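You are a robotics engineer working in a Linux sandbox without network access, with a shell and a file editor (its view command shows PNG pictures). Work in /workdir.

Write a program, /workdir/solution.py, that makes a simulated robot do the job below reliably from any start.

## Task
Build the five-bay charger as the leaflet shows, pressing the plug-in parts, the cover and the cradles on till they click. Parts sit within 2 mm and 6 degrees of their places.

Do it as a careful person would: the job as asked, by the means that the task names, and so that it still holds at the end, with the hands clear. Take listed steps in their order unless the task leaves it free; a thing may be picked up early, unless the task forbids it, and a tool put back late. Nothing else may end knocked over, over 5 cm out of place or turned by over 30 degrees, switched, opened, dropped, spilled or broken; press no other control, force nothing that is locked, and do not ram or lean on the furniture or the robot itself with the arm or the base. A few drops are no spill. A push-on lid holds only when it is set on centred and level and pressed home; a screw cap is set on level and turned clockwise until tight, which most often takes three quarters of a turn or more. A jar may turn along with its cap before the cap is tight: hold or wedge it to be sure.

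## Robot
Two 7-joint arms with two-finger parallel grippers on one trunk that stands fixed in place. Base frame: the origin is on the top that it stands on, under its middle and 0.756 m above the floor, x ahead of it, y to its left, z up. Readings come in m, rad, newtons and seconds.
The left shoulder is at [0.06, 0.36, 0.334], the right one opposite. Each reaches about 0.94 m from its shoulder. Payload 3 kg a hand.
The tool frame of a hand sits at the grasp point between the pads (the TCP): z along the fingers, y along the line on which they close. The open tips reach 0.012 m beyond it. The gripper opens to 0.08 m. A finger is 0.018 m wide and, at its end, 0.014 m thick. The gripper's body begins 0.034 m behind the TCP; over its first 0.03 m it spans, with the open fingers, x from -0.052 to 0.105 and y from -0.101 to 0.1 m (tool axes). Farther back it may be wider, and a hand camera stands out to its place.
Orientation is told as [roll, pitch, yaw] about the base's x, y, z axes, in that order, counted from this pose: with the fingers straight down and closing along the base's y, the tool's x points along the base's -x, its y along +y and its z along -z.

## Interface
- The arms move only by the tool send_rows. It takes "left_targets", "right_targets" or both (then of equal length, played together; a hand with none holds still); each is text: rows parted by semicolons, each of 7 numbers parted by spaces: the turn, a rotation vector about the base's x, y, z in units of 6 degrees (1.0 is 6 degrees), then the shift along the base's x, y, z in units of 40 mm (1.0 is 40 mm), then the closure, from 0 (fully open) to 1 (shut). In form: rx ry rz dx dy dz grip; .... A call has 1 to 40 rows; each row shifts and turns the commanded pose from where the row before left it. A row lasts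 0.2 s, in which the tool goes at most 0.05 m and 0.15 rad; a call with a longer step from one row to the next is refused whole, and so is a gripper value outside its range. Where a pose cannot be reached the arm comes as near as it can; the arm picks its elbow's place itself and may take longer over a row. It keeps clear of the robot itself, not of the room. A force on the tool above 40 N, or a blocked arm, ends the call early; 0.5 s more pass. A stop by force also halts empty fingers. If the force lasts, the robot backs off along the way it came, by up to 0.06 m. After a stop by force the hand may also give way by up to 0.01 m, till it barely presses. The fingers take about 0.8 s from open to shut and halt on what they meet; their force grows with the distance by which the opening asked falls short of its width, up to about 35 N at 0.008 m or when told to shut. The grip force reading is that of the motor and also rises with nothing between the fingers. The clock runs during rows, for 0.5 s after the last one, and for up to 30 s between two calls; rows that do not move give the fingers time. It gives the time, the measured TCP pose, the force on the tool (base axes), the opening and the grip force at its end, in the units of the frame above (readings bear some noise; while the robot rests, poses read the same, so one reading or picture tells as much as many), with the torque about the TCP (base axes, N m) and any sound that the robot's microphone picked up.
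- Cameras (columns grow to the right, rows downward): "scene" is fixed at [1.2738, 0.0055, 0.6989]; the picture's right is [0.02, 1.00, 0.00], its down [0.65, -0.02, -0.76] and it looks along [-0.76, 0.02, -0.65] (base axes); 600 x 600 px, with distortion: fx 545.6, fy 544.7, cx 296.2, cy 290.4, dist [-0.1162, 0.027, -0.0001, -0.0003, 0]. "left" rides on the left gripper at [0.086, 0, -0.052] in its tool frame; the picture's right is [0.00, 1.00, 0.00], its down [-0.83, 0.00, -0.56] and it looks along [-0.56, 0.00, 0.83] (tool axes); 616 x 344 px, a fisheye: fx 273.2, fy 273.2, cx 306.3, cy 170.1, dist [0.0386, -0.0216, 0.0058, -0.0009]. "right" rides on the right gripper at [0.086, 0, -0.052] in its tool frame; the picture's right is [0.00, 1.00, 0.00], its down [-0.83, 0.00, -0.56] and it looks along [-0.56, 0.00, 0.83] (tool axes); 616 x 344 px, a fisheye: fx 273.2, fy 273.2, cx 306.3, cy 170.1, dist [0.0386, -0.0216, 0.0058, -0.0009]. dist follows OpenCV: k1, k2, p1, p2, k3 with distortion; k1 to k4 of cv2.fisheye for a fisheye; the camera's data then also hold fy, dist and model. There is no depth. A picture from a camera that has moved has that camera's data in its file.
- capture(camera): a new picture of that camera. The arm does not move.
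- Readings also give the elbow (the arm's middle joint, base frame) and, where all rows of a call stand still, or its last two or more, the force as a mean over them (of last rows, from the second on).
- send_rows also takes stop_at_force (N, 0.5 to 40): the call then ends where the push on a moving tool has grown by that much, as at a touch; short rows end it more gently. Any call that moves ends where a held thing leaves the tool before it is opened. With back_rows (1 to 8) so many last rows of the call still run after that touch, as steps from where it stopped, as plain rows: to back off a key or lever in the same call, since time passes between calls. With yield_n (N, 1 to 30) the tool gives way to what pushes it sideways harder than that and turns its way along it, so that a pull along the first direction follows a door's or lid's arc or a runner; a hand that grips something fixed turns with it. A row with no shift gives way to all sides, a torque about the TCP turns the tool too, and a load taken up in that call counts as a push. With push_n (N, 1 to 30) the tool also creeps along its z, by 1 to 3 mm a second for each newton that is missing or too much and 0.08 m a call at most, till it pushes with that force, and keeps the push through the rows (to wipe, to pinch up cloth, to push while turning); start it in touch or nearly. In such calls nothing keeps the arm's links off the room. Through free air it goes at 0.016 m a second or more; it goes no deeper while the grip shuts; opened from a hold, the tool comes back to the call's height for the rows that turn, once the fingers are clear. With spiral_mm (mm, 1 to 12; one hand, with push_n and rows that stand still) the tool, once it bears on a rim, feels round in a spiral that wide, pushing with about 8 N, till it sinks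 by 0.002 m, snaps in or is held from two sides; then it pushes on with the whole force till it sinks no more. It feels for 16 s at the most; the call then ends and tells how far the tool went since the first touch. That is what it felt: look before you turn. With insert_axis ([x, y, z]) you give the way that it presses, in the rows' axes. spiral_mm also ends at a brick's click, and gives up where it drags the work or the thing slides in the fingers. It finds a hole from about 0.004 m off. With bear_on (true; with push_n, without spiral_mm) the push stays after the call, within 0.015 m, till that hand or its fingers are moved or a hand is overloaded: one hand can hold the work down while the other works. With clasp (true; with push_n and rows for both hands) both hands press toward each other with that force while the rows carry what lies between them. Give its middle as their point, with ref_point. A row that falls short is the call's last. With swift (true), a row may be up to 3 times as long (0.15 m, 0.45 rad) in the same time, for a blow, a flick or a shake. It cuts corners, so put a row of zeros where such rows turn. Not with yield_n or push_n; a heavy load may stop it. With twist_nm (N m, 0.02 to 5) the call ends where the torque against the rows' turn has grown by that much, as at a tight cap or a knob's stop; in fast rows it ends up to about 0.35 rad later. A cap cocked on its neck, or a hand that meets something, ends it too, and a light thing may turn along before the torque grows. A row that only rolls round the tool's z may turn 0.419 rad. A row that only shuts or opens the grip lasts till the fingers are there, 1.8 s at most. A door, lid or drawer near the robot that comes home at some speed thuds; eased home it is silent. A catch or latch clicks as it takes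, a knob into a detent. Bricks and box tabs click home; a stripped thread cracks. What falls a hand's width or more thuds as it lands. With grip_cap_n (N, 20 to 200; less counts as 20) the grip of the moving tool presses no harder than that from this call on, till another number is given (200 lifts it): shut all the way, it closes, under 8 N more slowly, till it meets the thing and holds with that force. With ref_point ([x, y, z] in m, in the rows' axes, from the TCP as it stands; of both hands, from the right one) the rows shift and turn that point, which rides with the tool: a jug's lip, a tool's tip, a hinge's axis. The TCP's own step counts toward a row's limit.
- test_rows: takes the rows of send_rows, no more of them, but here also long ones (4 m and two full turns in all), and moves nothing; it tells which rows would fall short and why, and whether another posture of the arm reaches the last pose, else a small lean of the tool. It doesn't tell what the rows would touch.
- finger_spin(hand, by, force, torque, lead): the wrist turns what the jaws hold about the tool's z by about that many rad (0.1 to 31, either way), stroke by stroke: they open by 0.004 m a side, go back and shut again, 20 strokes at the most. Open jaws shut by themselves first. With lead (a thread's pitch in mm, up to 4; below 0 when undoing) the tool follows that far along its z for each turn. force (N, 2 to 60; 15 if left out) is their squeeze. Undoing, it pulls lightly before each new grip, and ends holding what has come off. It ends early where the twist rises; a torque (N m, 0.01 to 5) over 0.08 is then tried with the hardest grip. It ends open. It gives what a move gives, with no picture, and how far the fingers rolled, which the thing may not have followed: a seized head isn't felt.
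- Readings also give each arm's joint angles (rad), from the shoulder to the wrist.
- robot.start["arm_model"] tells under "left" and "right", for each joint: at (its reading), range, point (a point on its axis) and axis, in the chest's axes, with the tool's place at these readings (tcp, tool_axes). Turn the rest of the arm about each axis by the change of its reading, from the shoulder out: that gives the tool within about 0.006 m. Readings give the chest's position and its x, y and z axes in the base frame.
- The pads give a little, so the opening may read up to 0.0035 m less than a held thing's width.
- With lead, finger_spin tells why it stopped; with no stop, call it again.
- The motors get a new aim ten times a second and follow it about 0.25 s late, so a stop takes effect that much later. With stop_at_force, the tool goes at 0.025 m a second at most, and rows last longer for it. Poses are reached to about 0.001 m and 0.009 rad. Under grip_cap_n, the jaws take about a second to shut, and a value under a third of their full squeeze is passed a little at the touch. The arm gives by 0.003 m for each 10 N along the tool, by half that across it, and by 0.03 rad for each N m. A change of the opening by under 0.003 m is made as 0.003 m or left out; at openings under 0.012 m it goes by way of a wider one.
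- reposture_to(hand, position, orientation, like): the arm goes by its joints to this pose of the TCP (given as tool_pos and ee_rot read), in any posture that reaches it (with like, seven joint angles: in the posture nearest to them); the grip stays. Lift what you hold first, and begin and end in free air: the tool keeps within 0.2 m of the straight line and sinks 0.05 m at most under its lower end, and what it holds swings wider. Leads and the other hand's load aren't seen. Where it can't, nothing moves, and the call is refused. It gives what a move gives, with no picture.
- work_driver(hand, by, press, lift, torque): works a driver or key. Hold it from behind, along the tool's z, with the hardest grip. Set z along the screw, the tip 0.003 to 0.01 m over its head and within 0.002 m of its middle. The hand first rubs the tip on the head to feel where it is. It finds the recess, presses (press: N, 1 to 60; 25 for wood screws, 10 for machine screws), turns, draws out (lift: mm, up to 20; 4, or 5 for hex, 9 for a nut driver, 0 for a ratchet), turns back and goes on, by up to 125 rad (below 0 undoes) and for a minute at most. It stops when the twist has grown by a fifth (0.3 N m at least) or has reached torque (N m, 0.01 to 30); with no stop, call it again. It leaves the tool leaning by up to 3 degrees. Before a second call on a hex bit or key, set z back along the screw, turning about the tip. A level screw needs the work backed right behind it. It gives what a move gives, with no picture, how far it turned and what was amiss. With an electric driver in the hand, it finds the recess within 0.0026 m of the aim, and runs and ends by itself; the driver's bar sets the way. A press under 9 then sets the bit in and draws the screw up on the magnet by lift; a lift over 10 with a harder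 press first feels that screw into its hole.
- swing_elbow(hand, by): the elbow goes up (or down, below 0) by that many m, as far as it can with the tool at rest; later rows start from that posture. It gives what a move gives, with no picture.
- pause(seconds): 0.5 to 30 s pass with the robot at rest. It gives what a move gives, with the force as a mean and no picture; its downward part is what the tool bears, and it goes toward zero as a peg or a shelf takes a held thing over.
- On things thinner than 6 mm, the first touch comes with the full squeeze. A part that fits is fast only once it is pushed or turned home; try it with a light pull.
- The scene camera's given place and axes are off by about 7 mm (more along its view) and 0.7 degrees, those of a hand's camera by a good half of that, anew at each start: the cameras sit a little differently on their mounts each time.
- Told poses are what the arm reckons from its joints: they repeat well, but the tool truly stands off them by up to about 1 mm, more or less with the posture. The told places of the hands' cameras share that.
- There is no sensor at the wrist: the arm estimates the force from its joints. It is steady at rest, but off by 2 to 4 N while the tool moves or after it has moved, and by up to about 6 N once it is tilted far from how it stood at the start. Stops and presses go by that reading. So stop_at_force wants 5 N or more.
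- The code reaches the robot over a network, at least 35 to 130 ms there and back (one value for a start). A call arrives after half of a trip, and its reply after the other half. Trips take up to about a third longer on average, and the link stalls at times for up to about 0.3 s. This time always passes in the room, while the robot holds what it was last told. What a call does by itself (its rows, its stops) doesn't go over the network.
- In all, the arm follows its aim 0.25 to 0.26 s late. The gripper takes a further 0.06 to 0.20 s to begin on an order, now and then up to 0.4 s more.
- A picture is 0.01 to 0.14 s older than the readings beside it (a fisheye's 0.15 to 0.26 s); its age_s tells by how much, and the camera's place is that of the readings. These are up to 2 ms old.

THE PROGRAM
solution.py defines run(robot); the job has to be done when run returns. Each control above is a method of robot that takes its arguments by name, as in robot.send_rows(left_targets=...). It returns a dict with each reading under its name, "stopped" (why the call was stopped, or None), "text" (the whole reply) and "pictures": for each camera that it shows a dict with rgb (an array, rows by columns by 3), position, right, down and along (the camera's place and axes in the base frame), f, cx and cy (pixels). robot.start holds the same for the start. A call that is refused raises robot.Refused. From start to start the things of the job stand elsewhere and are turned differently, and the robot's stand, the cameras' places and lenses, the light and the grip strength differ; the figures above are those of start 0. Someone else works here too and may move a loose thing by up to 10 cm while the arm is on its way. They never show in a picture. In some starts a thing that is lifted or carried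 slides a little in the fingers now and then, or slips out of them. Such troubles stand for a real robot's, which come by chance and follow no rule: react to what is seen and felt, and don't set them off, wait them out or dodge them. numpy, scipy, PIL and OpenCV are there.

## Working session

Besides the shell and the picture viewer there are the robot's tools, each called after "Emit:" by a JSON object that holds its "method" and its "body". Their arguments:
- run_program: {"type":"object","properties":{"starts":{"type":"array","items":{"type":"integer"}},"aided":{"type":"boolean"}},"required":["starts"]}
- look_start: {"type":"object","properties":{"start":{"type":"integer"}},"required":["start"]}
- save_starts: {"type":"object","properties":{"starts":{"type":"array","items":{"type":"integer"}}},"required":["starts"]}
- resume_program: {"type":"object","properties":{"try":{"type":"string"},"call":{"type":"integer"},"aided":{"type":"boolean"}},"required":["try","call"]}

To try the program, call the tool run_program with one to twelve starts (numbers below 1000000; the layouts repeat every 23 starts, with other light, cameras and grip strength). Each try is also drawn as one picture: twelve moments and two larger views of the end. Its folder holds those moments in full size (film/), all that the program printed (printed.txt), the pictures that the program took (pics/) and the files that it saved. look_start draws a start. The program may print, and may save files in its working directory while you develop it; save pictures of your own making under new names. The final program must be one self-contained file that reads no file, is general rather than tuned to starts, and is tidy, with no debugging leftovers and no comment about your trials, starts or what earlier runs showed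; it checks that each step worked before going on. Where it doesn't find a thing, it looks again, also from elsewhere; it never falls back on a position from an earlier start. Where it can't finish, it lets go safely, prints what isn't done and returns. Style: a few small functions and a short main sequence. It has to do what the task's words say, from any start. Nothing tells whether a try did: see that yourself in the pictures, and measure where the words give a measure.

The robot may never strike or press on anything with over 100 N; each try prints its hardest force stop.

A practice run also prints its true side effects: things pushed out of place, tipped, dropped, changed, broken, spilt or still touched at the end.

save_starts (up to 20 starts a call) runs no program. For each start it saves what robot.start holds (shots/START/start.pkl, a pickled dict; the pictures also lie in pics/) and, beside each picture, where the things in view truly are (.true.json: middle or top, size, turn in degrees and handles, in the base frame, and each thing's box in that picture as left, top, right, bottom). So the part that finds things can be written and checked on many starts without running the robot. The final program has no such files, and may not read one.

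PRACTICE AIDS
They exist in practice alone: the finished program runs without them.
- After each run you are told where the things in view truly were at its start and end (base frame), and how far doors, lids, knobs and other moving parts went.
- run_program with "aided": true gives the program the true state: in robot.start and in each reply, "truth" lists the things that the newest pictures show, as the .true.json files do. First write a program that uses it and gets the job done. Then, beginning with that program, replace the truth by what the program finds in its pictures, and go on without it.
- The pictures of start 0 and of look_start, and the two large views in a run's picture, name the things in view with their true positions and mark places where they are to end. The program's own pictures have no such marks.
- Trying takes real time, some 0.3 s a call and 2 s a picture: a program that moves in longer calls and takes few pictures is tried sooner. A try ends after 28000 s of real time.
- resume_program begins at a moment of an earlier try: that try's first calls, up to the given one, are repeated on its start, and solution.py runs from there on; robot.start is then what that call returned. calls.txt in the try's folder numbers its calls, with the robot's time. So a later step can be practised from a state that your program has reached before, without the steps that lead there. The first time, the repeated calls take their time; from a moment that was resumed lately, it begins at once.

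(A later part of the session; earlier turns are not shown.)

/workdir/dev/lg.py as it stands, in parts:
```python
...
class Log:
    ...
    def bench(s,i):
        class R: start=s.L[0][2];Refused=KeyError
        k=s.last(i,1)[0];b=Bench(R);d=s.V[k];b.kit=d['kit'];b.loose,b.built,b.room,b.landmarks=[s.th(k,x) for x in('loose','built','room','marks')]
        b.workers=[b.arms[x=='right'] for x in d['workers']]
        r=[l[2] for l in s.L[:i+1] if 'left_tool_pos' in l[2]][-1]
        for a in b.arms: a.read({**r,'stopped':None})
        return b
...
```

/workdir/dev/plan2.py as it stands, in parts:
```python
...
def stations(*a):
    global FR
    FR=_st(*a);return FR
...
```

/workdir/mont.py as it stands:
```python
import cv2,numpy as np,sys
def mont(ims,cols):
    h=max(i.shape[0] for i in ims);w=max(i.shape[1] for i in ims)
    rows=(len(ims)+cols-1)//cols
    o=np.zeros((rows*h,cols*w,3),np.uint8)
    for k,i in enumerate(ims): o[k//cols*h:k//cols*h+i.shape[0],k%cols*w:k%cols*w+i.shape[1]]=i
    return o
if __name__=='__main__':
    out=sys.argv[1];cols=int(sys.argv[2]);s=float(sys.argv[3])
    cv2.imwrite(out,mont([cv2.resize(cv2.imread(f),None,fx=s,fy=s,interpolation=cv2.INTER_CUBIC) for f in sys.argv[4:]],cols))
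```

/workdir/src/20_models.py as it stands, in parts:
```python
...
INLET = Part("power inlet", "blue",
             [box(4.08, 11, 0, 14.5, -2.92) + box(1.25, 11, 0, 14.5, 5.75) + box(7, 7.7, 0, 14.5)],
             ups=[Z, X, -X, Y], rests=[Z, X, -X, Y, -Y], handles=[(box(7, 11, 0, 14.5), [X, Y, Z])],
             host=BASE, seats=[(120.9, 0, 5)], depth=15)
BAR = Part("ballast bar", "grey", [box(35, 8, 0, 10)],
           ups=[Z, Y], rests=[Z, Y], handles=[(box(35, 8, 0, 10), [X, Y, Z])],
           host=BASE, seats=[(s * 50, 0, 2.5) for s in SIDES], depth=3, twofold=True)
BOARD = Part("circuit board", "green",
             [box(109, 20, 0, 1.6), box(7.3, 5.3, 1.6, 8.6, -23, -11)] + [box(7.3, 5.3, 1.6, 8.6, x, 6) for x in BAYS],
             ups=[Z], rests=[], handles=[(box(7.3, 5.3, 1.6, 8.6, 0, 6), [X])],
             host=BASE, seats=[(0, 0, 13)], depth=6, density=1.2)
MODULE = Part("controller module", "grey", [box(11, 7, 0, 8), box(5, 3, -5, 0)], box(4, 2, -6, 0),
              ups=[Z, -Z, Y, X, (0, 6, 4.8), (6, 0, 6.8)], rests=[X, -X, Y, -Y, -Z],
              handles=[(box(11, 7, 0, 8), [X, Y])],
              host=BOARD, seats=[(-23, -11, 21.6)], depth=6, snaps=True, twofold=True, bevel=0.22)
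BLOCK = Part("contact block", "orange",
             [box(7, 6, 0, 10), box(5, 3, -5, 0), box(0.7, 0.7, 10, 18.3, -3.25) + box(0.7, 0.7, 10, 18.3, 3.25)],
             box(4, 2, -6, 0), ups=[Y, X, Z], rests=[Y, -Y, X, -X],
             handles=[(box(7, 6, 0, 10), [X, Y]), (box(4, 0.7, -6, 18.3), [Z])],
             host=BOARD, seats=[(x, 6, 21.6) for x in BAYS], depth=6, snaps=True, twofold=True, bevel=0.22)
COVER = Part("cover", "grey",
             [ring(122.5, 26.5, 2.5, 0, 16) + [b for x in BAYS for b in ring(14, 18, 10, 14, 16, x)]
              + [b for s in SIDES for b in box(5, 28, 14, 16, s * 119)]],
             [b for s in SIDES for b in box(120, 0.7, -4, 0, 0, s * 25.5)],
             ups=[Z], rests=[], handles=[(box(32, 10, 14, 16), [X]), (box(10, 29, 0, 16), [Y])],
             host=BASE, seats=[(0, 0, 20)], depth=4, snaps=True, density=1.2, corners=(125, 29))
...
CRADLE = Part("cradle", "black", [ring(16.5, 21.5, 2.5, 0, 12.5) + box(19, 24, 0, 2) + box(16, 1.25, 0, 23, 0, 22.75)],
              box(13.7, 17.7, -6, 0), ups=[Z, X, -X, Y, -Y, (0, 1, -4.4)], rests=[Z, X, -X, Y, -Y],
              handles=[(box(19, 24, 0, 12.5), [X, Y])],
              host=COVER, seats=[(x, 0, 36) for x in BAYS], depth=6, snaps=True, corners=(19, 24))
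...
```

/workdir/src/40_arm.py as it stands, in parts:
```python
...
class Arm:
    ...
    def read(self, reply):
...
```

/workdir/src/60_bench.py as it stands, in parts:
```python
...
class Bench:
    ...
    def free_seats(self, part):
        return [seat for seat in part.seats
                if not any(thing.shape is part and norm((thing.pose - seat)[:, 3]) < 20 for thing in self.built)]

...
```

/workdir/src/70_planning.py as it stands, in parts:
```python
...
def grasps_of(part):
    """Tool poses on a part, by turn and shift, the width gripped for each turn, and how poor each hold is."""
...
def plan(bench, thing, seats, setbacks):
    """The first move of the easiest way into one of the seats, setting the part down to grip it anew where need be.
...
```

```bash
cd /workdir && cat src/40_arm.py src/50_finding.py src/55_parts.py
```

```text
# ---------------------------------------------------------------- an arm

# Balls round the right arm stretched straight up, from its shoulder: link, x, y, z, radius.
BALLS = np.array([(1, 0, 0, 130, 65), (1, 0, 0, 230, 60), (2, 82, -50, 316, 68), (2, 82, 50, 316, 68),
                  (3, 0, 0, 400, 60), (3, 0, 0, 470, 60), (4, 0, 45, 520, 55), (4, 0, 85, 580, 40),
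                  (4, 0, 90, 635, 40), (4, 0, 72, 700, 58), (5, 0, 0, 700, 55), (5, -85, 0, 670, 52),
                  (5, -85, 0, 715, 52), (6, -88, 0, 770, 50), (6, -133, -45, 782, 30)])


class Trouble(Exception):
    """A step did not go as meant."""


class Arm:
    """An arm's kinematics, its latest readings and its simple moves."""

    def __init__(self, robot, side):
        self.robot, self.side, self.mount = robot, side, MOUNT
        self.load, self.width, self.source, self.clicked = [], 0, None, False
        model, chest = robot.start["arm_model"][side], np.array(robot.start["chest position"])
        self.limits = np.array(model["range"]).T
        self.axes, self.pivots = unit(np.array(model["axis"])), (model["point"] + chest) * 1000
        stretch = self.links(-np.array([model["at"]]))[0]
        self.axes = np.einsum("jab,jb->ja", stretch[:, :3, :3], self.axes)
        self.pivots = np.array([apply(link, pivot) for link, pivot in zip(stretch, self.pivots)])
        self.stretched = stretch[-1] @ pose((model["tcp"] + chest) * 1000, np.transpose(model["tool_axes"]))
        self.balls = self.pivots[0] + BALLS[:, 1:4] * (1, 1 if side == "right" else -1, 1)
        self.parked = np.array([0.35 if side == "right" else 0, -0.3, 0, 1.5, 0, 1.94, 0])
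        self.read(robot.start)
        self.jaws = min(self.opening, 80)

    def links(self, joints):
        """For each posture, how each link has moved from the stretched arm."""
        moves = np.tile(np.eye(4), (len(joints), 7, 1, 1))
        for j, (axis, pivot) in enumerate(zip(self.axes, self.pivots)):
            cross, angle = np.cross(np.eye(3), axis), joints[:, j, None, None]
            moves[:, j, :3, :3] += np.sin(angle) * cross + (1 - np.cos(angle)) * (cross @ cross)
            moves[:, j, :3, 3] = pivot - moves[:, j, :3, :3] @ pivot
            if j:
                moves[:, j] = moves[:, j - 1] @ moves[:, j]
        return moves

    def tools(self, joints):
        return self.links(joints)[:, -1] @ self.stretched

    def body(self, joints):
        links = self.links(joints)[:, BALLS[:, 0]]
        return np.einsum("njab,jb->nja", links[..., :3, :3], self.balls) + links[..., :3, 3]

    def solve(self, goals, start=None, swivel=0):
        """Elbow-up postures for the tool poses, and the strain of each, which is infinite if out of reach."""
        joints = np.tile([0, 0.4, 0, 1.8, 0, 0.9, 0] if start is None else start, (len(goals), 1))
        if start is None:
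            way = goals[:, :3, 3] - 200 * goals[:, :3, 2] - self.pivots[0]
            joints[:, 0] = np.arctan2(way[:, 1], way[:, 0]) * self.axes[0, 2]
        for turn in range(26):
            links = self.links(joints)
            tools = links[:, -1] @ self.stretched
            axes, pivots = (np.einsum("njab,jb->nja", links[..., :3, :3], v) for v in (self.axes, self.pivots))
            levers = tools[:, None, :3, 3] - pivots - links[..., :3, 3]
            effect = np.concatenate([axes * 300, np.cross(axes, levers)], 2)
            twist = Rotation.from_matrix(goals[:, :3, :3] @ tools[:, :3, :3].mT).as_rotvec()
            miss = np.c_[twist * 300, (goals - tools)[:, :3, 3]]
            relax = (swivel - joints) * (0, 0, 0.6, 0, 0.3 * (swivel == 0), 0, 0) * (turn < 21 and start is None)
            rest = miss - np.einsum("nj,nja->na", relax, effect)
            step = relax + (effect @ np.linalg.solve(effect.mT @ effect + 200 * np.eye(6), rest[..., None]))[..., 0]
            joints += step / np.maximum(1, abs(step[:, :6]).max(1, keepdims=True) / 0.4)
            joints[:, :6] = np.clip(joints[:, :6], *self.limits[:, :6])
            joints[:, 3] = np.maximum(joints[:, 3], 0.6)
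        if start is None:
            joints[:, 6] -= np.round((joints[:, 6] - self.limits[:, 6].mean()) / (2 * np.pi)) * 2 * np.pi
        spare = np.minimum(joints - self.limits[0], self.limits[1] - joints)
        spare[:, 3] = np.minimum(spare[:, 3], joints[:, 3] - 0.5)
        strain = (np.maximum(0, 1 - spare / 0.5) ** 2).sum(1) * 3 + 0.3 * joints[:, 2] ** 2 + 0.15 * joints[:, 4] ** 2
        return joints, np.where((norm(miss, axis=1) < 1) & (spare.min(1) > 0.1), strain, np.inf)

    def read(self, reply):
        turn = Rotation.from_euler("xyz", reply[self.side + "_ee_rot"]).as_matrix() * (-1, 1, -1)
        self.reply, self.tool = reply, pose(np.array(reply[self.side + "_tool_pos"]) * 1000, turn)
        self.joints, self.force = np.array(reply[self.side + "_joint angles"]), np.array(reply[self.side + "_ft_force"])
        self.opening, heard = reply[self.side + "_opening"] * 1000, str(reply.get("heard"))
        if "snap" in heard or "pop" in heard:
            self.clicked = heard.rfind("snap") > heard.rfind("pop")
        if self.load and self.opening < self.width - 5:
            raise Trouble(f"the {self.load.pop().shape.name} slipped out of the fingers")
        return not reply["stopped"]

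    def rows(self, step, count, **options):
        """Send the same step so many times. Returns whether nothing stopped the arm."""
        row = " ".join(f"{value:.5f}" for value in (*step[:3] / (6 * DEG), *step[3:] / 40, 1 - self.jaws / 80))
        try:
            return self.read(self.robot.send_rows(**{self.side + "_targets": ";".join([row] * count)}, **options))
        except self.robot.Refused as refusal:
            raise Trouble(f"the {self.side} arm refused a move: {refusal}")

    def move(self, goal, pace=20, **options):
        """Go straight to a pose, by at most pace mm a row. Returns whether it got there."""
        step = offset(self.tool, goal)
        count = min(40, int(max(norm(step[:3]) / 0.1, norm(step[3:]) / pace)) + 1)
        return self.rows(step / count, count, **options) and norm((self.tool - goal)[:3, 3]) < 4

    def push(self, force, way=-Z, **options):
        """Push, and then relax where the tool has got to. Returns the force that it met."""
        self.rows(np.zeros(6), 12, push_n=force, insert_axis=unit(way).tolist(), **options)
        met = self.force
        if not self.reposture(self.tool, self.joints):
            self.rows(np.zeros(6), 12, push_n=1, insert_axis=unit(way).tolist())
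        return met

    def reposture(self, goal, joints):
        """Returns whether the robot took the order."""
        turn = Rotation.from_matrix(goal[:3, :3] * (-1, 1, -1)).as_euler("xyz")
        try:
            reply = self.robot.reposture_to(hand=self.side, position=(goal[:3, 3] / 1000).tolist(),
                                            orientation=turn.tolist(), like=joints.tolist())
        except self.robot.Refused:
            return False
        if not self.read(reply):
            raise Trouble(reply["stopped"])
        return True

    def swing(self, joints):
        """Go by the joints to a posture, in stages so short that the robot has little choice of way."""
        span, goal = abs(joints - self.joints).max(), self.tools(joints[None])[0]
        if span < 1.1 and self.reposture(goal, joints):
            return
        if span > 0.3:
            self.swing((self.joints + joints) / 2)
            self.swing(joints)
        elif not self.move(goal):
            raise Trouble(f"the {self.side} arm can't get there")

    def grip(self, jaws):
        if abs(min(jaws, 80) - self.jaws) > 0.5:
            self.jaws = min(jaws, 80)
            self.rows(np.zeros(6), 1)


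# ---------------------------------------------------------------- finding things

def grid(xs, ys, z=0):
    return np.stack(np.broadcast_arrays(*np.meshgrid(xs, ys), z), -1).astype(float)


def find_kit(view):
    """The pose of the light tray with the dark base on it, from a view in the robot's frame."""
    plan = sample(view.image[..., 0], view.project(grid(np.arange(-100, 1200, 4), np.arange(-600, 800, 4))))
    cells = grid(np.arange(-400, 401, 4), np.arange(-400, 401, 4))
    guesses = []
    for heading in np.arange(0, 360, 3) * DEG:
        local = apply(pose(TRAY.middle * (1, 1, 0), -Z * heading), cells)
        outside, base = distance(TRAY.boxes, local), distance(np.array(box(127, 31, 0, 1)), local)
        sketch = np.where(outside > 0, 0.4, base > 0).astype(np.float32)
        near = outside < 25
        sketch = near * (sketch - sketch[near].mean())
        _, score, _, corner = cv2.minMaxLoc(cv2.matchTemplate(plan, sketch, cv2.TM_CCORR))
        guesses.append((score, pose((300 + 4 * corner[0], 4 * corner[1] - 200, 0), Z * heading)))
    best = max(guesses, key=lambda guess: guess[0])[1]
    options = []
    for turn in (0, np.pi):
        kit = best @ pose(turn=Z * turn) @ pose(-TRAY.middle * (1, 1, 0))
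        kit, _ = fit([(view, Thing(shape, kit)) for shape in LANDMARKS], kit, spread((1, 1, 3), 12), reaches=WIDE)
        options.append((agreement(Thing(BASE, kit), [view]), kit))
    return max(options, key=lambda option: option[0])


def find_leaflet(view):
    """The leaflet that leans behind the tray, from a view in the kit's frame."""
    shifts, options = grid(np.arange(-150, 151, 6), np.arange(-10, 11, 5)).reshape(-1, 3), []
    for y in range(200, 340, 20):
        frames = np.array([pose((0, y, TABLE.high[2]), Z * turn * DEG) @ pose(turn=X * 60 * DEG) for turn in range(-24, 25, 2)])
        leaflet = Thing(LEAFLET, likeliest(LEAFLET, frames, shifts, [view], 6)[0])
        leaflet.pose, _ = fit([(view, leaflet)], leaflet.pose, spread((0.3, 0.3, 3), (20, 20, 1)), reaches=WIDE[3:])
        options.append((agreement(leaflet, [view]), leaflet))
    return max(options, key=lambda option: option[0])


def find_tcp(views):
    """Where the point between the fingers lies in the frame of the camera that took the views."""
    views = [(View(view.picture, np.eye(4)), view.own) for view in views]
    shifts = np.array(list(itertools.product(np.arange(-12, 12.1, 1.5), repeat=3)))
    scores = sum(likeness(FINGER, finger.pose[None], shifts[None], [view], 1.2) for view, own in views for finger in own[:2])
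    shift = pose(shifts[scores.argmax()])
    fingers = [(view, Thing(FINGER, shift @ finger.pose)) for view, own in views for finger in own[:2]]
    return fit(fingers, shift @ inv(MOUNT), spread(0.05, 3))[0][:3, 3]


def find_mount(views, tools, kit):
    """The true place of a hand camera on its tool, and of the kit, from views of the tray and the fingers."""
    tcp = find_tcp(views)
    mount = inv(pose(tcp, MOUNT[:3, :3].T))
    for view, tool in zip(views, tools):
        view.pose = inv(kit) @ tool @ mount
    turns = np.array([pose(turn=Z * turn * DEG) for turn in range(-2, 3)])
    shifts = np.array(list(itertools.product(np.arange(-44, 45, 4.0), repeat=3)))
    scores = sum(likeness(shape, turns, shifts, views, 4) for shape in LANDMARKS)
    turn, shift = np.unravel_index(scores.argmax(), scores.shape)
    kit = kit @ pose(shifts[shift]) @ turns[turn]

    def misfit(steps):
        place, camera = nudged(kit, np.r_[0, 0, steps[:4]]), nudged(mount, steps[4:])
        misses = [root @ offset(seen, view.pose @ inv(tool @ camera) @ place)
                  for view, tool, (seen, root) in zip(views, tools, fits)]
        return np.r_[np.ravel(misses), 10 * apply(camera, tcp)]

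    for reaches in (WIDE[3:], NEAR, NEAR[2:]):
        fits = []
        for view, tool in zip(views, tools):
            view.pose = inv(kit) @ tool @ mount
            seen, weight = fit([(view, Thing(shape, np.eye(4))) for shape in LANDMARKS], np.eye(4),
                               spread(0.3, 2), reaches=reaches)
            fits.append((seen, np.linalg.cholesky(inv(inv(weight + spread(90, 900)) + inv(spread(0.1, 0.5)))).T))
        steps = least_squares(misfit, np.zeros(10), loss="soft_l1", x_scale="jac").x
        kit, mount = nudged(kit, np.r_[0, 0, steps[:4]]), nudged(mount, steps[4:])
    return mount, kit, misfit(np.zeros(10)).std()


def tint(colours, name):
    """How surely, from 0 to 1, each colour is the named one."""
    red, green, blue = np.moveaxis(np.log(np.maximum(colours, 0) + 8), -1, 0)
    bright = colours.mean(-1)
    neutral = np.minimum(3 - 10 * abs(blue - red + 0.05), 2 - 5 * abs(2 * green - red - blue - 0.04))
    tests = {"orange": (10 * (red - green) - 1.5, 10 * (green - blue) - 1),
             "blue": (10 * (blue + 0.6 * red - 1.6 * green) - 0.7, 10 * (blue - red) - 2),
             "green": (10 * (green - red) - 0.5, 10 * (green - blue)),
             "black": (neutral, (105 - bright) / 60),
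             "grey": (neutral, (bright - 35) / 30)}
    return np.clip(np.minimum(*tests[name]), 0, 1)


def cues(part, cells, views, things):
    """A map of where such a part may lie: its colour, and corners that no known thing accounts for."""
    total, count, height = 0, 0.3, np.ptp(part.boxes[0, 2]) / 2 + 10 * (part.radius > 100) - 1
    for view in views:
        shown = view.sees(cells.reshape(-1, 3), things).reshape(cells.shape[:2]).astype(np.float32)
        shown = cv2.erode(shown, np.ones((3, 3))) * (200 / norm(cells - view.eye, axis=-1)) ** 2
        colours = sample(view.image, view.project(cells + Z * height))
        cue = tint(colours, part.colour)
        if part.colour == "grey":
            down, right = np.gradient(np.log(np.maximum(colours, 0).mean(2) + 20))
            doubled = (shown > 0) * cue * (right + 1j * down) ** 2 / (right ** 2 + down ** 2 + 0.002)
            cue = gaussian_filter(abs(doubled), 3) - 0.8 * abs(gaussian_filter(doubled, 3))
        total, count = total + shown * cue, count + shown
    return gaussian_filter(total / count, part.radius / 6)


def floor_under(points, things):
    """The height of whatever lies level under each point."""
    heights = np.full(points.shape[:-1], TABLE.high[2])
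    for thing in things:
        local = apply(inv(thing.pose), points)
        for (xs, ys, zs) in thing.shape.boxes if thing.pose[2, 2] > 0.99 and thing.shape.high[2] < 30 else ():
            over = (local[..., 0] > xs[0]) & (local[..., 0] < xs[1]) & (local[..., 1] > ys[0]) & (local[..., 1] < ys[1])
            heights[over] = np.maximum(heights[over], zs[1] + thing.pose[2, 3])
    return heights


def lying(part, up, heading):
    """The pose, about its middle, of a part that lies with the given direction up."""
    return pose(turn=Z * heading) @ pose(turn=Rotation.align_vectors([Z], [up])[0].as_matrix()) @ pose(-part.middle)


def share(colour, points, views, things):
    """How much of what the views show at the points is of that colour."""
    colours = [sample(view.image, view.project(points)[None])[0, view.sees(points, things)] for view in views]
    return tint(np.concatenate(colours), colour).sum() / (sum(map(len, colours)) + 1)


def merit(thing, views, things):
    """How well the views bear a part out, in its edges and its colour."""
    part, things = thing.shape, [other for other in things if other is not thing]
    inside = apply(thing.pose, part.points + 0.2 * part.faces.sum(1))[::3]
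    score = agreement(thing, views, things) * min(1, 0.4 + share(part.colour, inside, views, things))
    if part is COVER:
        score *= min(1, 0.7 + share("green", apply(thing.pose, STRIPE), views, things))
    return score


def oddness(thing, things):
    """A discount on a part's merit for leaning, lying upside down, floating, or sinking into what is under it."""
    lean = np.arccos(min(1, (abs(thing.shape.ups) @ abs(thing.pose[2, :3])).max()))
    others = [other for other in things if other is not thing] + [Thing(TABLE, np.eye(4))]
    gap = gaps(apply(thing.pose, thing.shape.hull), others, 5).min()
    return min(lean, 0.08) + 0.05 * (thing.pose[2, 2] < -0.5) + np.clip(0.1 * (abs(gap) - 1.5), 0, 0.3)


def surest(things):
    return max(things, key=lambda thing: thing.merit)


def refine(part, frame, views, things, leaning):
    """The part as fitted to the views from a pose that is nearly right."""
    thing, prior = Thing(part, frame), spread(100 / part.radius, 3) if leaning else spread((0.5, 0.5, 10), (5, 5, 0.2))
    middle, _ = fit([(view, thing) for view in views], frame @ pose(part.middle), prior, things, (4, 3, 3, 2.5, 2.5))
    thing.pose = middle @ pose(-part.middle)
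    thing.merit = merit(thing, views, things) - oddness(thing, things)
    return thing


def settle(part, frame, views, things, leaning):
    """Refine a rough pose, by ever finer trials and then by a fit."""
    free = (leaning, leaning, 1)
    turns = np.array(list(itertools.product(*[range(-n, n + 1) for n in free]))) * min(5, 200 / part.radius) * DEG
    shifts = np.array(list(itertools.product(range(-3, 4), range(-3, 4), range(-2 * leaning, 2 * leaning + 1))))
    for scale in (1, 0.5):
        frames = np.array([nudged(frame @ pose(part.middle), np.r_[turn * scale, 0, 0, 0]) for turn in turns])
        step = 0.04 * part.radius * scale
        frame = likeliest(part, frames @ pose(-part.middle), shifts * step, views, 0.6 * step)[0]
    return refine(part, frame, views, things, leaning)


def recognise(part, spot, views, things, leaning):
    """The part that best explains the views, lying near the spot either flat or leaning."""
    rim = spot + grid(*[np.linspace(-0.7, 0.7, 3) * part.radius] * 2, 5).reshape(-1, 3)
    views = sorted(views, key=lambda view: -view.sees(rim, things).mean() * unit(view.eye - spot)[2] / norm(view.eye - spot))[:4]
    things = [t for t in things if norm(t.middle - spot) < t.shape.radius + part.radius + 60]
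    headings = np.arange(0, 360, 12 if part.radius < 35 else 6) * DEG
    leans = [np.array([np.cos(way), np.sin(way), 0]) * lean * DEG
             for lean in (17, 34) for way in np.arange(0, 360, 1020 / lean) * DEG] if leaning else [Z * 0]
    frames = np.array([pose(spot, lean) @ lying(part, up, heading)
                       for lean in leans for up in part.ups[:1 if leaning else None] for heading in headings
                       if heading < 3.14 or abs(up[2]) < 1 or len(part.twins) == 1])
    span = np.arange(-2 * int(part.radius), 2 * int(part.radius) + 1)
    floor, reach = floor_under(spot + grid(span, span), things), 12 if part is BAR else 7
    shifts = np.tile(grid(*[np.arange(-reach, reach + 1) * 0.08 * part.radius] * 2).reshape(-1, 3), (len(frames), 1, 1))
    for frame, moves in zip(frames, shifts):
        hull = apply(frame, part.hull)
        column, row = np.moveaxis((0.85 * (hull - spot) + moves[:, None] - span[0] + 0.5).astype(int)[..., :2], -1, 0)
        moves[:, 2] = (floor[row, column] - hull[:, 2]).max(1)
    rough = likeliest(part, frames, shifts, views, 0.05 * part.radius, 6)
    if not leaning and all(frame[2, 2] < 0.99 for frame in rough):
        upright = frames[:, 2, 2] > 0.99
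        rough += likeliest(part, frames[upright], shifts[upright], views, 0.05 * part.radius)
    if part in (BOARD, COVER):  # they look much the same one bay further on
        rough, leaning = [frame @ pose(X * bay) for frame in rough[:2] for bay in BAYS], True
    options = sorted((settle(part, frame, views, things, leaning) for frame in rough), key=lambda thing: -thing.merit)
    if len(part.twins) == 1:
        options += [settle(part, thing.pose @ pose(turn=Z * np.pi), views, things, leaning)
                    for thing in options if thing.merit > options[0].merit - 0.2]
    return surest(options)


def find_parts(part, count, area, views, things, least, guesses=()):
    """Up to count such parts in the area or near the guesses, the surest first, down to the least merit."""
    cells = grid(*(np.arange(low, high + 1, 2) for low, high in area))
    cells[..., 2] = 1 + grey_opening(floor_under(cells, [t for t in things if t.shape.colour != part.colour]), 8)
    cue, options = cues(part, cells, views, things), []
    for _ in range(count + 7):
        peak = np.unravel_index(cue.argmax(), cue.shape)
        if cue[peak] < 0.03 or sum(thing.merit > 0.65 for thing in options) >= count:
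            break
        known = things + [thing for thing in options if thing.merit > 0.55]
        best = recognise(part, cells[peak], views, known, False)
        if best.merit < 0.65 and cue[peak] > 0.3:
            best = surest([best, recognise(part, cells[peak], views, known, True)])
        cue[norm(cells - cells[peak], axis=-1) < 0.7 * part.radius] = 0
        if best.merit > 0.55:
            cue[gaps(cells * (1, 1, 0) + Z * best.middle, [Thing(part.solid, best.pose)], 7) < 6] = 0
        options.append(best)
    options += [settle(part, guess.pose, views, things, True) for guess in guesses]
    for thing in options:
        thing.merit = merit(thing, views, things) - oddness(thing, things)
    found = []
    for thing in sorted(options, key=lambda thing: -thing.merit):
        if thing.merit > least and gaps(thing.middle[None], [Thing(part.solid, t.pose) for t in found], 9)[0] > 2:
            found.append(thing)
    return found[:count]
```

```bash
cd /workdir && cat src/60_bench.py; cat dev/lg.py dev/x1.py dev/rec.py; ls runs | tail -15; ls runs/027_start52; cat runs/027_start52/printed.txt; tail -5 runs/027_start52/notes.txt; tail -3 runs/027_start52/calls.txt; dmesg 2>/dev/null | tail; cat /sys/fs/cgroup/memory.events /sys/fs/cgroup/memory.max /sys/fs/cgroup/memory.peak 2>/dev/null
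```

```text
# ---------------------------------------------------------------- moving and looking about the bench

DOWN = pose(turn=Y * np.pi)
AREA = np.array([(-470, 440), (-170, 325)])  # the tray and the table round it


class Bench:
    """The arms and what they know of their surroundings, all kept in the kit's frame."""

    def __init__(self, robot):
        self.robot, self.arms = robot, [Arm(robot, "left"), Arm(robot, "right")]
        self.kit, self.landmarks = np.eye(4), [Thing(shape, np.eye(4)) for shape in LANDMARKS]
        self.workers, self.room, self.loose, self.built = [], [], [], []

    def things(self, but=None):
        return [thing for thing in self.landmarks + self.built + self.loose if thing is not but]

    def host(self, part):
        return next(thing for thing in self.things() if thing.shape is part.host)

    def free_seats(self, part):
        return [seat for seat in part.seats
                if not any(thing.shape is part and norm((thing.pose - seat)[:, 3]) < 20 for thing in self.built)]

    def missing(self, part):
        return len(self.free_seats(part)) - sum(thing.shape is part for thing in self.loose)

    def tool(self, arm):
        return inv(self.kit) @ arm.tool

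    def clearance(self, arm, joints, riders, things):
        """For each posture, the least gap between the things and what rides on the tool, or the arm and anything."""
        things, body = things + self.room, apply(inv(self.kit), arm.body(joints))
        return np.minimum(room_for(riders, inv(self.kit) @ arm.tools(joints), things, 15),
                          (gaps(body, {*things, *self.things()}, 90) - BALLS[:, 4]).min(1))

    def postures(self, arm, tools):
        """Postures for tool poses, with the elbow swung aside where it would come near the room, and their strains."""
        joints, strains, left = np.zeros((len(tools), 7)), np.full(len(tools), np.inf), np.arange(len(tools))
        for swivel in (0, -0.5, 0.5):
            if len(left):
                trial, strain = arm.solve(self.kit @ tools[left], swivel=swivel)
                room = self.clearance(arm, trial, WRIST, [])
                strain += np.where(room > 4, 0.08 * (15 - room) ** 2, np.inf)
                better = (strain < strains[left]) | (swivel == 0)
                joints[left[better]], strains[left[better]], left = trial[better], strain[better], left[room < 13]
        return joints, strains

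    def route(self, arm, joints):
        """Postures that lead to the given one, lifted or swerving as far as it takes to keep clear of everything."""
        ends, riders = np.array([arm.joints, joints]), WRIST + fingers(arm.opening) + arm.load
        things = self.things() + [thing for other in self.arms if other is not arm
                                  for thing in placed(self.tool(other), WRIST + fingers(other.opening))]
        margin, options = self.clearance(arm, ends, riders, things).min() - 1, []
        lifted = [[arm.solve(raised(arm.tools(end[None])[0], lift)[None], end)[0][0] for end in ends]
                  for lift in (40, 90, 160, 260)]
        detours = [np.mean(lifted[2], 0) + np.eye(7)[0] * swerve for swerve in (0.25, -0.25)] + [arm.parked]
        for way in [[]] + lifted + [[lifted[2][0], detour, lifted[2][1]] for detour in detours]:
            path = np.concatenate([np.linspace(a, b, int(abs(b - a) @ (30, 30, 20, 20, 10, 10, 8)) + 2)
                                   for a, b in zip([arm.joints] + way, way + [joints])])
            room = self.clearance(arm, path, riders, things)
            if room.min() > max(margin, 1):
                return way + [joints]
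            if room.min() > min(margin, 1):
                options.append((((15 - room) ** 3).sum(), way))
        if not options:
            raise Trouble(f"there is no clear way for the {arm.side} arm")
        return min(options, key=lambda option: option[0])[1] + [joints]

    def travel(self, arm, joints):
        """Take an arm to a posture, with the other one parked."""
        if abs(arm.joints - joints).max() < 0.1 and joints is arm.parked:
            return
        for other in self.arms:
            if other is not arm and joints is not arm.parked:
                self.travel(other, other.parked)
        for posture in self.route(arm, joints):
            arm.swing(posture)

    def approach(self, arm, tool, above):
        """Take the tool to a pose above another, in a posture from which it can go on down."""
        self.travel(arm, arm.solve((self.kit @ above)[None], self.postures(arm, tool[None])[0][0])[0][0])

    def snap(self, arm):
        """A picture from an arm's camera, placed where the arm reckons it to be."""
        picture = self.robot.capture(camera=arm.side)["pictures"][arm.side]
        return View(picture, self.tool(arm) @ arm.mount, placed(inv(arm.mount), fingers(arm.opening, FINGER) + WRIST[:1]))

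    def vantage(self, target, height, arms):
        """An arm, and three postures from which its camera sees the target from about that high."""
        spots = np.array([(-0.6, -0.5, 1), (-0.25, 0, 1), (-0.6, 0.5, 1)])
        choices = list(itertools.product(np.arange(12) * 30 * DEG, (0, 0.4, 0.8), (0, 25, 60)))
        tools = np.array([pose(target, Z * heading) @ DOWN @ pose(turn=Y * tilt) @ pose(-MOUNT[:3, 3] - spot * (height + more))
                          for heading, tilt, more in choices for spot in spots])
        options = []
        for arm in arms:
            joints, strain = arm.solve(self.kit @ tools)
            for (_, tilt, more), trio, strains in zip(choices, joints.reshape(-1, 3, 7), strain.reshape(-1, 3)):
                effort = abs(np.diff(np.r_[[arm.joints], trio], axis=0)).max(1).sum()
                options.append((strains.max() + tilt + more / 30 + 0.3 * effort + 3 * self.arms.index(arm), arm, trio))
        for cost, arm, trio in sorted(options, key=lambda option: option[0]):
            if cost < np.inf and self.clearance(arm, trio, WRIST + fingers(80), self.things()).min() > 14:
                return arm, trio
        raise Trouble("no camera can be brought to look there")

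    def look(self, arm):
        """A picture placed by the landmarks in it, which also tells where the kit stands now."""
        view = self.snap(arm)
        anchor(view, self.landmarks, spread(0.12, 0.5), self.things() + placed(self.tool(arm), arm.load))
        here = pose(view.eye)
        self.kit = levelled(arm.tool @ arm.mount @ inv(view.pose) @ here) @ inv(here)
        return view

    def views(self, target, height):
        arm, trio = self.vantage(np.array(target, float), height, self.workers)
        views = []
        for joints in trio:
            self.travel(arm, joints)
            arm.grip(80)
            views.append(self.look(arm))
        return views


def find_bench(bench):
    """Park the arms, and find the kit and what stands about it."""
    for arm in bench.arms:
        arm.move(raised(arm.tool, 420 - arm.tool[2, 3]), 40)
        arm.swing(arm.parked)
    for camera in ("scene", "right", "left", "scene"):
        picture = bench.robot.capture(camera=camera)["pictures"][camera]
        score, kit = find_kit(View(picture, told_pose(picture)))
        view = View(picture, inv(kit) @ told_pose(picture))
        sure, leaflet = find_leaflet(view)
        if min(score, sure) > 0.45:
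            bench.kit = levelled(kit)
            bench.room = [leaflet, Thing(TABLE, np.eye(4)), Thing(OUT_OF_BOUNDS, np.eye(4)), Thing(STAND, inv(bench.kit))]
            return
    raise Trouble("the kit is nowhere to be seen")


def calibrate(bench):
    """Measure the camera's mount on each arm that reaches the base, the nearer arm first."""
    bench.workers = []
    for arm in sorted(bench.arms, key=lambda arm: norm(arm.pivots[0] - bench.kit[:3, 3])):
        try:
            views, tools = [], []
            for target, height in (((0, 40, 0), 230), ((0, -10, 0), 130)):
                for joints in bench.vantage(np.array(target), height, [arm])[1]:
                    bench.travel(arm, joints)
                    arm.grip(80)
                    views.append(bench.snap(arm))
                    tools.append(arm.tool)
        except Trouble:
            continue
        mount, kit, misfit = find_mount(views, tools, bench.kit)
        note("cal", arm.side, misfit, offset(MOUNT, mount), offset(bench.kit, kit))
        if misfit < 2:
            arm.mount, bench.kit = mount, bench.kit if bench.workers else kit
            bench.workers.append(arm)
    if not bench.workers:
        raise Trouble("neither hand's camera finds the base")


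def survey(bench, height, mirages=()):
    """Find the parts that are not built in yet, passing over the mirages; first the kit, unless it is where it was."""
    if not bench.workers or agreement(bench.landmarks[1], bench.views((150, 0, 0), 200), bench.things()) < 0.3:
        find_bench(bench)
        calibrate(bench)
    views = []
    for spot in ((0, 40, 0), (-240, 130, 0), (-240, -30, 0), (240, -30, 0), (240, 130, 0)):
        with contextlib.suppress(Trouble):
            views += bench.views(spot, height)
    bench.loose = []
    for part in (BOARD, COVER, CRADLE, INLET, BLOCK, BAR, MODULE):
        known = bench.things() + bench.room[:1] + [thing for thing in mirages if thing.shape is part.solid]
        bench.loose += find_parts(part, bench.missing(part), AREA, views, known, 0.33)
    note("survey", *[(t.shape.name, t.middle.round(), round(t.merit, 2)) for t in bench.loose])


def inspect(bench, part, spot, span, height):
    """Look about a spot, and replace what is known of such parts there by what is seen. Returns those."""
    views = bench.views(spot, height)
    guesses = [thing for thing in bench.loose if thing.shape is part and abs(thing.middle - spot)[:2].max() <= span]
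    bench.loose = [thing for thing in bench.loose if thing not in guesses]
    area = np.clip(spot[:2, None] + (-span, span), AREA[:, :1], AREA[:, 1:])
    found = find_parts(part, max(bench.missing(part), 1), area, views, bench.things() + bench.room[:1], 0.4, guesses)
    bench.loose += found
    note("inspect", part.name, spot, span, *[(t.middle.round(1), round(t.merit, 2)) for t in found])
    return found
exec(open('/workdir/dev/dv.py').read())
I=np.eye(4);SH={x.name:x for x in (*LANDMARKS,*NAMES.values(),LEAFLET,TABLE,OUT_OF_BOUNDS,STAND)};SH["pole between the arms"]=STAND
class Log:
    def __init__(s,run): s.dir=glob.glob(f'/workdir/runs/{run}'+('' if '_' in run else '*'))[0];s.L,s.V=pickle.load(open(s.dir+'/log.pkl','rb'))
    def pic(s,i): p=list(s.L[i][2]['pictures'].values())[0];return {**p,'rgb':cv2.imdecode(p['rgb'],1)}
    def th(s,i,*ks): return [Thing(SH[n],f) for k in ks for n,f in s.V[i][k]]
    def things(s,i): return s.th(i,'marks','built','loose')
    def held(s,i,v): return placed(v.pose@inv(s.V[i]['mount']),s.th(i,'load'))
    def view(s,i,anch=True):
        d=s.V[i];v=View(s.pic(i),d['pose'],gripper(inv(d['mount']),d['opening']))
        if anch: T=s.things(i);anchor(v,T[:3],spread(.12,.5),T+s.held(i,v))
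        return v
    def last(s,i,n=3): return [k for k in s.V if k<=i][-n:]
    def views(s,i,n=3): return [s.view(k) for k in s.last(i,n)]
    def truth(s,i,name=''):
        K=s.V[s.last(i,1)[0]]['kit']
        return [(t['name'].split()[-1],apply(inv(K),np.array(t['centre'])*1000).round(1),round(t['yaw']-np.arctan2(K[1,0],K[0,0])/DEG),t['tilt']) for t in s.L[i][2].get('truth',[]) if name in t['name']]
    def bench(s,i):
        class R: start=s.L[0][2];Refused=KeyError
        k=s.last(i,1)[0];b=Bench(R);d=s.V[k];b.kit=d['kit'];b.loose,b.built,b.room,b.landmarks=[s.th(k,x) for x in('loose','built','room','marks')]
        b.workers=[b.arms[x=='right'] for x in d['workers']]
        r=[l[2] for l in s.L[:i+1] if 'left_tool_pos' in l[2]][-1]
        for a in b.arms: a.read({**r,'stopped':None})
        return b
def sheet(ims,n=3,f='v/a.png'):
    ims=list(ims);ims+=[ims[0]*0]*(-len(ims)%n);cv2.imwrite('/workdir/'+f,np.vstack([np.hstack(ims[i:i+n]) for i in range(0,len(ims),n)]))

np.set_printoptions(suppress=True,linewidth=250,precision=2)
import pickle,time
_NOTES=open('notes.txt','w');_LOG=[]
def note(*a): print('[%d]'%(len(_LOG)-1),*[np.round(x,2) if isinstance(x,(float,np.ndarray)) else x for x in a],file=_NOTES,flush=True)
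def o6(a,b):
    e=offset(a,b);e[:3]/=DEG;return e
def kit_truth(T):
    b=[t for t in T if 'board' in t['name']][0];return pose(np.array(b['centre'])*1000,Z*b['yaw']*DEG)@pose((0,-93,-12.3))
def extra(r): return [l for l in r['text'].split('\n') if not l.startswith(('left_','right_','chest','clock','left joints','right joints','hardest press','stops so far'))]
def truth_gap(bench,thing):
    T=[t for t in _LOG[-1][2].get('truth',[]) if thing.shape.name.split()[-1] in t['name']]
    if not T: return ''
    d,t=min([(apply(inv(bench.kit),np.array(t['centre'])*1000)-thing.middle,t) for t in T],key=lambda o:norm(o[0]))
    dt=t['tilt']-np.arccos(np.clip(thing.pose[2,2],-1,1))/DEG
    return ('!!T' if norm(d)>2 or abs(dt)>3 else 'T')+str(d.round(1))+' %.0f'%dt
_HOME=[np.eye(4)]

class _Rec:
    def __init__(s,r): s._r=r; s.start=r.start; s.Refused=r.Refused; _LOG.append(('start',{},r.start))
    def __getattr__(s,n):
        f=getattr(s._r,n)
        def g(**k):
            try: o=f(**k)
            except s.Refused as e: note('REFUSED',n,str(e)); _LOG.append((n,k,{'refused':str(e)})); raise
            _LOG.append((n,k,{**o,'pictures':{c:{**p,'rgb':cv2.imencode('.png',p['rgb'])[1]} for c,p in o.get('pictures',{}).items()}}))
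            if n!='capture' and extra(o): note('TEXT',extra(o))
            return o
        return g
_VIEWS={}
_snap=Bench.snap
def _snap2(b,arm):
    v=_snap(b,arm);f=lambda L:[(t.shape.name,t.pose) for t in L]
    _VIEWS[len(_LOG)-1]=dict(pose=v.pose,side=arm.side,mount=arm.mount,opening=arm.opening,kit=b.kit,tool=arm.tool,load=f(arm.load),loose=f(b.loose),built=f(b.built),room=f(b.room),marks=f(b.landmarks),workers=[a.side for a in b.workers]);return v
Bench.snap=_snap2
_run=run
def run(robot):
    r=_Rec(robot);t=time.time()
    try: _run(r)
    finally: note('time',time.time()-t,time.process_time());pickle.dump((_LOG,_VIEWS),open('log.pkl','wb'))
023_start1
024_start1
025_start1
026_start17
027_start49
027_start52
027_start56
027_start57
027_start58
027_start62
027_start64
027_start65
027_start66
027_start67
027_start68
calls.txt
film
film.png
notes.txt
pics
printed.txt
solution.py
[18] cal left 0.59 [ 0.01 -0.   -0.    5.32 -1.37 -3.91] [  0.     0.     0.01  19.94   6.07 -13.24]
[32] cal right 0.42 [-0.    0.   -0.01 -3.56 -1.17  2.41] [ 0.    0.   -0.    0.2   0.31 -0.02]
[65] survey ('circuit board', array([-0., 93., 12.]), np.float64(0.78)) ('cover', array([  1., 177.,  14.]), np.float64(0.64)) ('cradle', array([-182.,   86.,   14.]), np.float64(0.78)) ('cradle', array([-341.,  152.,   14.]), np.float64(0.77)) ('cradle', array([-101.,  -73.,   14.]), np.float64(0.76)) ('cradle', array([-267.,  107.,   14.]), np.float64(0.73)) ('cradle', array([-313.,  -84.,   12.]), np.float64(0.58)) ('power inlet', array([-268.,  185.,    7.]), np.float64(0.86)) ('contact block', array([195., -68.,   6.]), np.float64(0.7)) ('contact block', array([244., -47.,   6.]), np.float64(0.7)) ('contact block', array([265.,  13.,   6.]), np.float64(0.69)) ('contact block', array([348.,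  44.,   6.]), np.float64(0.68)) ('contact block', array([ 155., -106.,   -3.]), np.float64(0.67)) ('ballast bar', array([170., 190.,   5.]), np.float64(0.84)) ('ballast bar', array([-186.,  171.,    5.]), np.float64(0.76)) ('controller module', array([365.,  76.,  -2.]), np.float64(0.69))
[71] inspect power inlet [-267.85  185.26    7.2 ] 16 (array([-267.7,  185. ,    6.8]), np.float64(0.77))
69 85.3 s capture
70 88.6 s reposture_to
71 89.2 s capture
```

```bash
cd /workdir && cat > /tmp/m1.py <<'E'
exec(open('/workdir/dev/lg.py').read())
import time,tracemalloc,resource
def note(*a): pass
L=Log('027_start57');ks=sorted(L.V);
k=min(k for k in ks if len(L.V[k]['loose'])>10)
b=L.bench(k)
print('rss',resource.getrusage(0).ru_maxrss/1e3)
tracemalloc.start()
for part in (INLET,BAR,BOARD,MODULE,BLOCK,COVER,CRADLE):
    t=[t for t in b.loose if t.shape is part][0]
    tracemalloc.reset_peak();t0=time.time();grasps_of(part);print(part.name,'grasps',tracemalloc.get_traced_memory()[1]/1e6,time.time()-t0)
    seats=[s@w for s in b.free_seats(part) for w in part.twins]
    tracemalloc.reset_peak();t0=time.time();fr,to=stations(b,t,seats);print('  stations',tracemalloc.get_traced_memory()[1]/1e6,to.shape,to.dtype,to.nbytes/1e6,time.time()-t0);del fr,to
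    tracemalloc.reset_peak();t0=time.time()
    try: plan(b,t,seats,0)
    except Trouble as e: print(e)
    print('  plan',tracemalloc.get_traced_memory()[1]/1e6,time.time()-t0)
print('rss',resource.getrusage(0).ru_maxrss/1e3)
E
python3 /tmp/m1.py; free -m; ulimit -a | head -20; ps aux --sort=-rss | head
```

```text
rss 181.068
power inlet grasps 35.903963 3.5079262256622314
  stations 104.164416 (181, 2, 216, 195) float32 60.98976 4.275273084640503
  plan 494.053578 6.613011360168457
ballast bar grasps 41.657822 2.6389105319976807
  stations 128.436216 (52, 2, 216, 195) float32 17.52192 3.9796671867370605
  plan 152.029736 6.70799446105957
circuit board grasps 43.28843 0.911724328994751
  stations 17.774661 (1, 2, 72, 195) float32 0.11232 0.3816697597503662
  plan 18.33829 0.726494312286377
controller module grasps 47.253234 1.717858076095581
  stations 86.519713 (194, 2, 144, 195) float32 43.58016 7.294037103652954
  plan 366.138457 12.667013883590698
contact block grasps 53.129407 2.7157654762268066
  stations 111.869227 (166, 2, 216, 195) float32 55.93536 12.047729253768921
  plan 470.824608 13.913636922836304
cover grasps 56.811941 1.9450695514678955
  stations 53.474384 (1, 2, 144, 195) float32 0.22464 0.600409746170044
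  plan 53.475382 4.262469530105591
cradle grasps 60.632147 1.863452434539795
  stations 96.687699 (185, 2, 144, 195) float32 41.5584 4.693026542663574
  plan 363.342481 9.012484788894653
rss 670.692
               total        used        free      shared  buff/cache   available
Mem:            3984         342        3464          13         416        3642
Swap:              0           0           0
real-time non-blocking time  (microseconds, -R) unlimited
core file size              (blocks, -c) 0
data seg size               (kbytes, -d) unlimited
scheduling priority                 (-e) 0
file size                   (blocks, -f) unlimited
pending signals                     (-i) 15873
max locked memory           (kbytes, -l) 8192
max memory size             (kbytes, -m) unlimited
open files                          (-n) 20000
pipe size                (512 bytes, -p) 8
POSIX message queues         (bytes, -q) 819200
real-time priority                  (-r) 0
stack size                  (kbytes, -s) 8192
cpu time                   (seconds, -t) unlimited
max user processes                  (-u) 15873
virtual memory              (kbytes, -v) unlimited
file locks                          (-x) unlimited
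USER       PID %CPU %MEM    VSZ   RSS TTY      STAT START   TIME COMMAND
root         1  0.5  0.3  66312 14220 ?        S<Ll Jan03   2:47 /process_api --firecracker-init --addr 0.0.0.0:2024 --max-ws-buffer-size 32768 --block-local-connections --log-vsock-port 5002 --control-vsock-port 5001 --listen-vsock-port 2024 --tcp-readiness-only --auth-required
agent     8610  0.0  0.1   7112  4240 ?        R    07:12   0:00 ps aux --sort=-rss
agent      450  0.0  0.0   6052  3544 ?        Ss   Jan03   0:00 bash /dev/fd/3
agent     8600  0.0  0.0   6052  3312 ?        S    07:11   0:00 bash /dev/fd/3
agent     8611  0.0  0.0   7696  3260 ?        S    07:12   0:00 head
agent     8601  0.0  0.0   5792  2824 ?        S    07:11   0:00 bash /dev/fd/3
root         2  0.0  0.0      0     0 ?        S    Jan03   0:00 [kthreadd]
```

```bash
cd /workdir && cp -r src src_bak5 && cat dev/ed.py && cat dev/dv.py | head -30 && cat > /tmp/m2.py <<'E'
exec(open('/workdir/dev/lg.py').read())
import time,sys
def note(*a): pass
out=[]
for run in ('027_start57','027_start64'):
  L=Log(run);ks=sorted(L.V);
  k=min(k for k in ks if len(L.V[k]['loose'])>10)
  b=L.bench(k)
  for part in (INLET,MODULE,BLOCK,CRADLE):
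    for n,t in enumerate([t for t in b.loose if t.shape is part][:3]):
      seats=[s@w for s in b.free_seats(part) for w in part.twins]
      try: m=plan(b,t,seats,n);print(run,part.name,m.arm.side,m.width,m.spare,m.grasp[:3].ravel().round(2),m.goal[:3].ravel().round(2))
      except Trouble as e: print(e)
E
python3 /tmp/m2.py > /tmp/m2_old.txt; wc /tmp/m2_old.txt
```

```text
def sub(f,a,b):
    import glob
    f=glob.glob('/workdir/src/%s*'%f)[0];s=open(f).read();assert s.count(a)==1,(f,a,s.count(a));open(f,'w').write(s.replace(a,b))
import glob,pickle,sys,time
sys.path.insert(0,'/workdir')
for f in sorted(glob.glob('/workdir/src/*.py')): exec(compile(open(f).read(),f,'exec'))
from mont import mont
np.set_printoptions(suppress=True,linewidth=170,precision=2)
def draw(v,things,s=3,gam=.55,others=(),crop=None):
    im=cv2.resize((255*(v.picture['rgb']/255)**gam).astype(np.uint8)[...,::-1],None,fx=s,fy=s,interpolation=cv2.INTER_CUBIC)
    for th in things:
        k=v.edges(th,list(things)+list(others))
        for u in (v.project(apply(th.pose,th.shape.points[k]))+.5)*s-.5: cv2.circle(im,tuple(np.round(u*4).astype(int)),3,(0,0,255),-1,cv2.LINE_AA,2)
    if crop is not None:
        c=(v.project(crop[0])*s).astype(int);r=crop[1]
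        im=cv2.copyMakeBorder(im,r,r,r,r,0);c=np.clip(c,0,np.array(im.shape[1::-1])-2*r);im=im[c[1]:c[1]+2*r,c[0]:c[0]+2*r]
    return im
def o6(a,b):
    e=offset(a,b);e[:3]/=DEG;return e
def tool_of(r,h): return pose(np.array(r[h+'_tool_pos'])*1000,Rotation.from_euler('xyz',r[h+'_ee_rot']).as_matrix()@np.diag([-1.,1,-1]))
def kit_truth(T):
    b=[t for t in T if 'board' in t['name']][0];return pose(np.array(b['centre'])*1000,Z*b['yaw']*DEG)@pose((0,-93,-12.3))
SETS={int(f.split('start')[1].split('/')[0]):f for f in glob.glob('/workdir/runs/00[89]_*/data.pkl')}
NAMES={'inlet':INLET,'bar':BAR,'board':BOARD,'block':BLOCK,'module':MODULE,'cover':COVER,'cradle':CRADLE}
def face_offsets(groups,reach=2.5):
    """groups: list of lists of (view,thing,others) sharing one rigid pose; least squares for face plane shifts"""
    sh=groups[0][0][1].shape;keys={};idx=np.zeros((len(sh.points),2),int)
    for i,(p,f) in enumerate(zip(sh.points,sh.faces)):
        for k in (0,1):
            a=abs(f[k]).argmax();idx[i,k]=keys.setdefault(('xyz'[a],round(float(p[a]),2)),len(keys))
    n=len(keys);H=np.eye(n)*3;g=np.zeros(n)
    for G in groups:
        A=[];b=[];w=[]
  16  512 2830 /tmp/m2_old.txt
```

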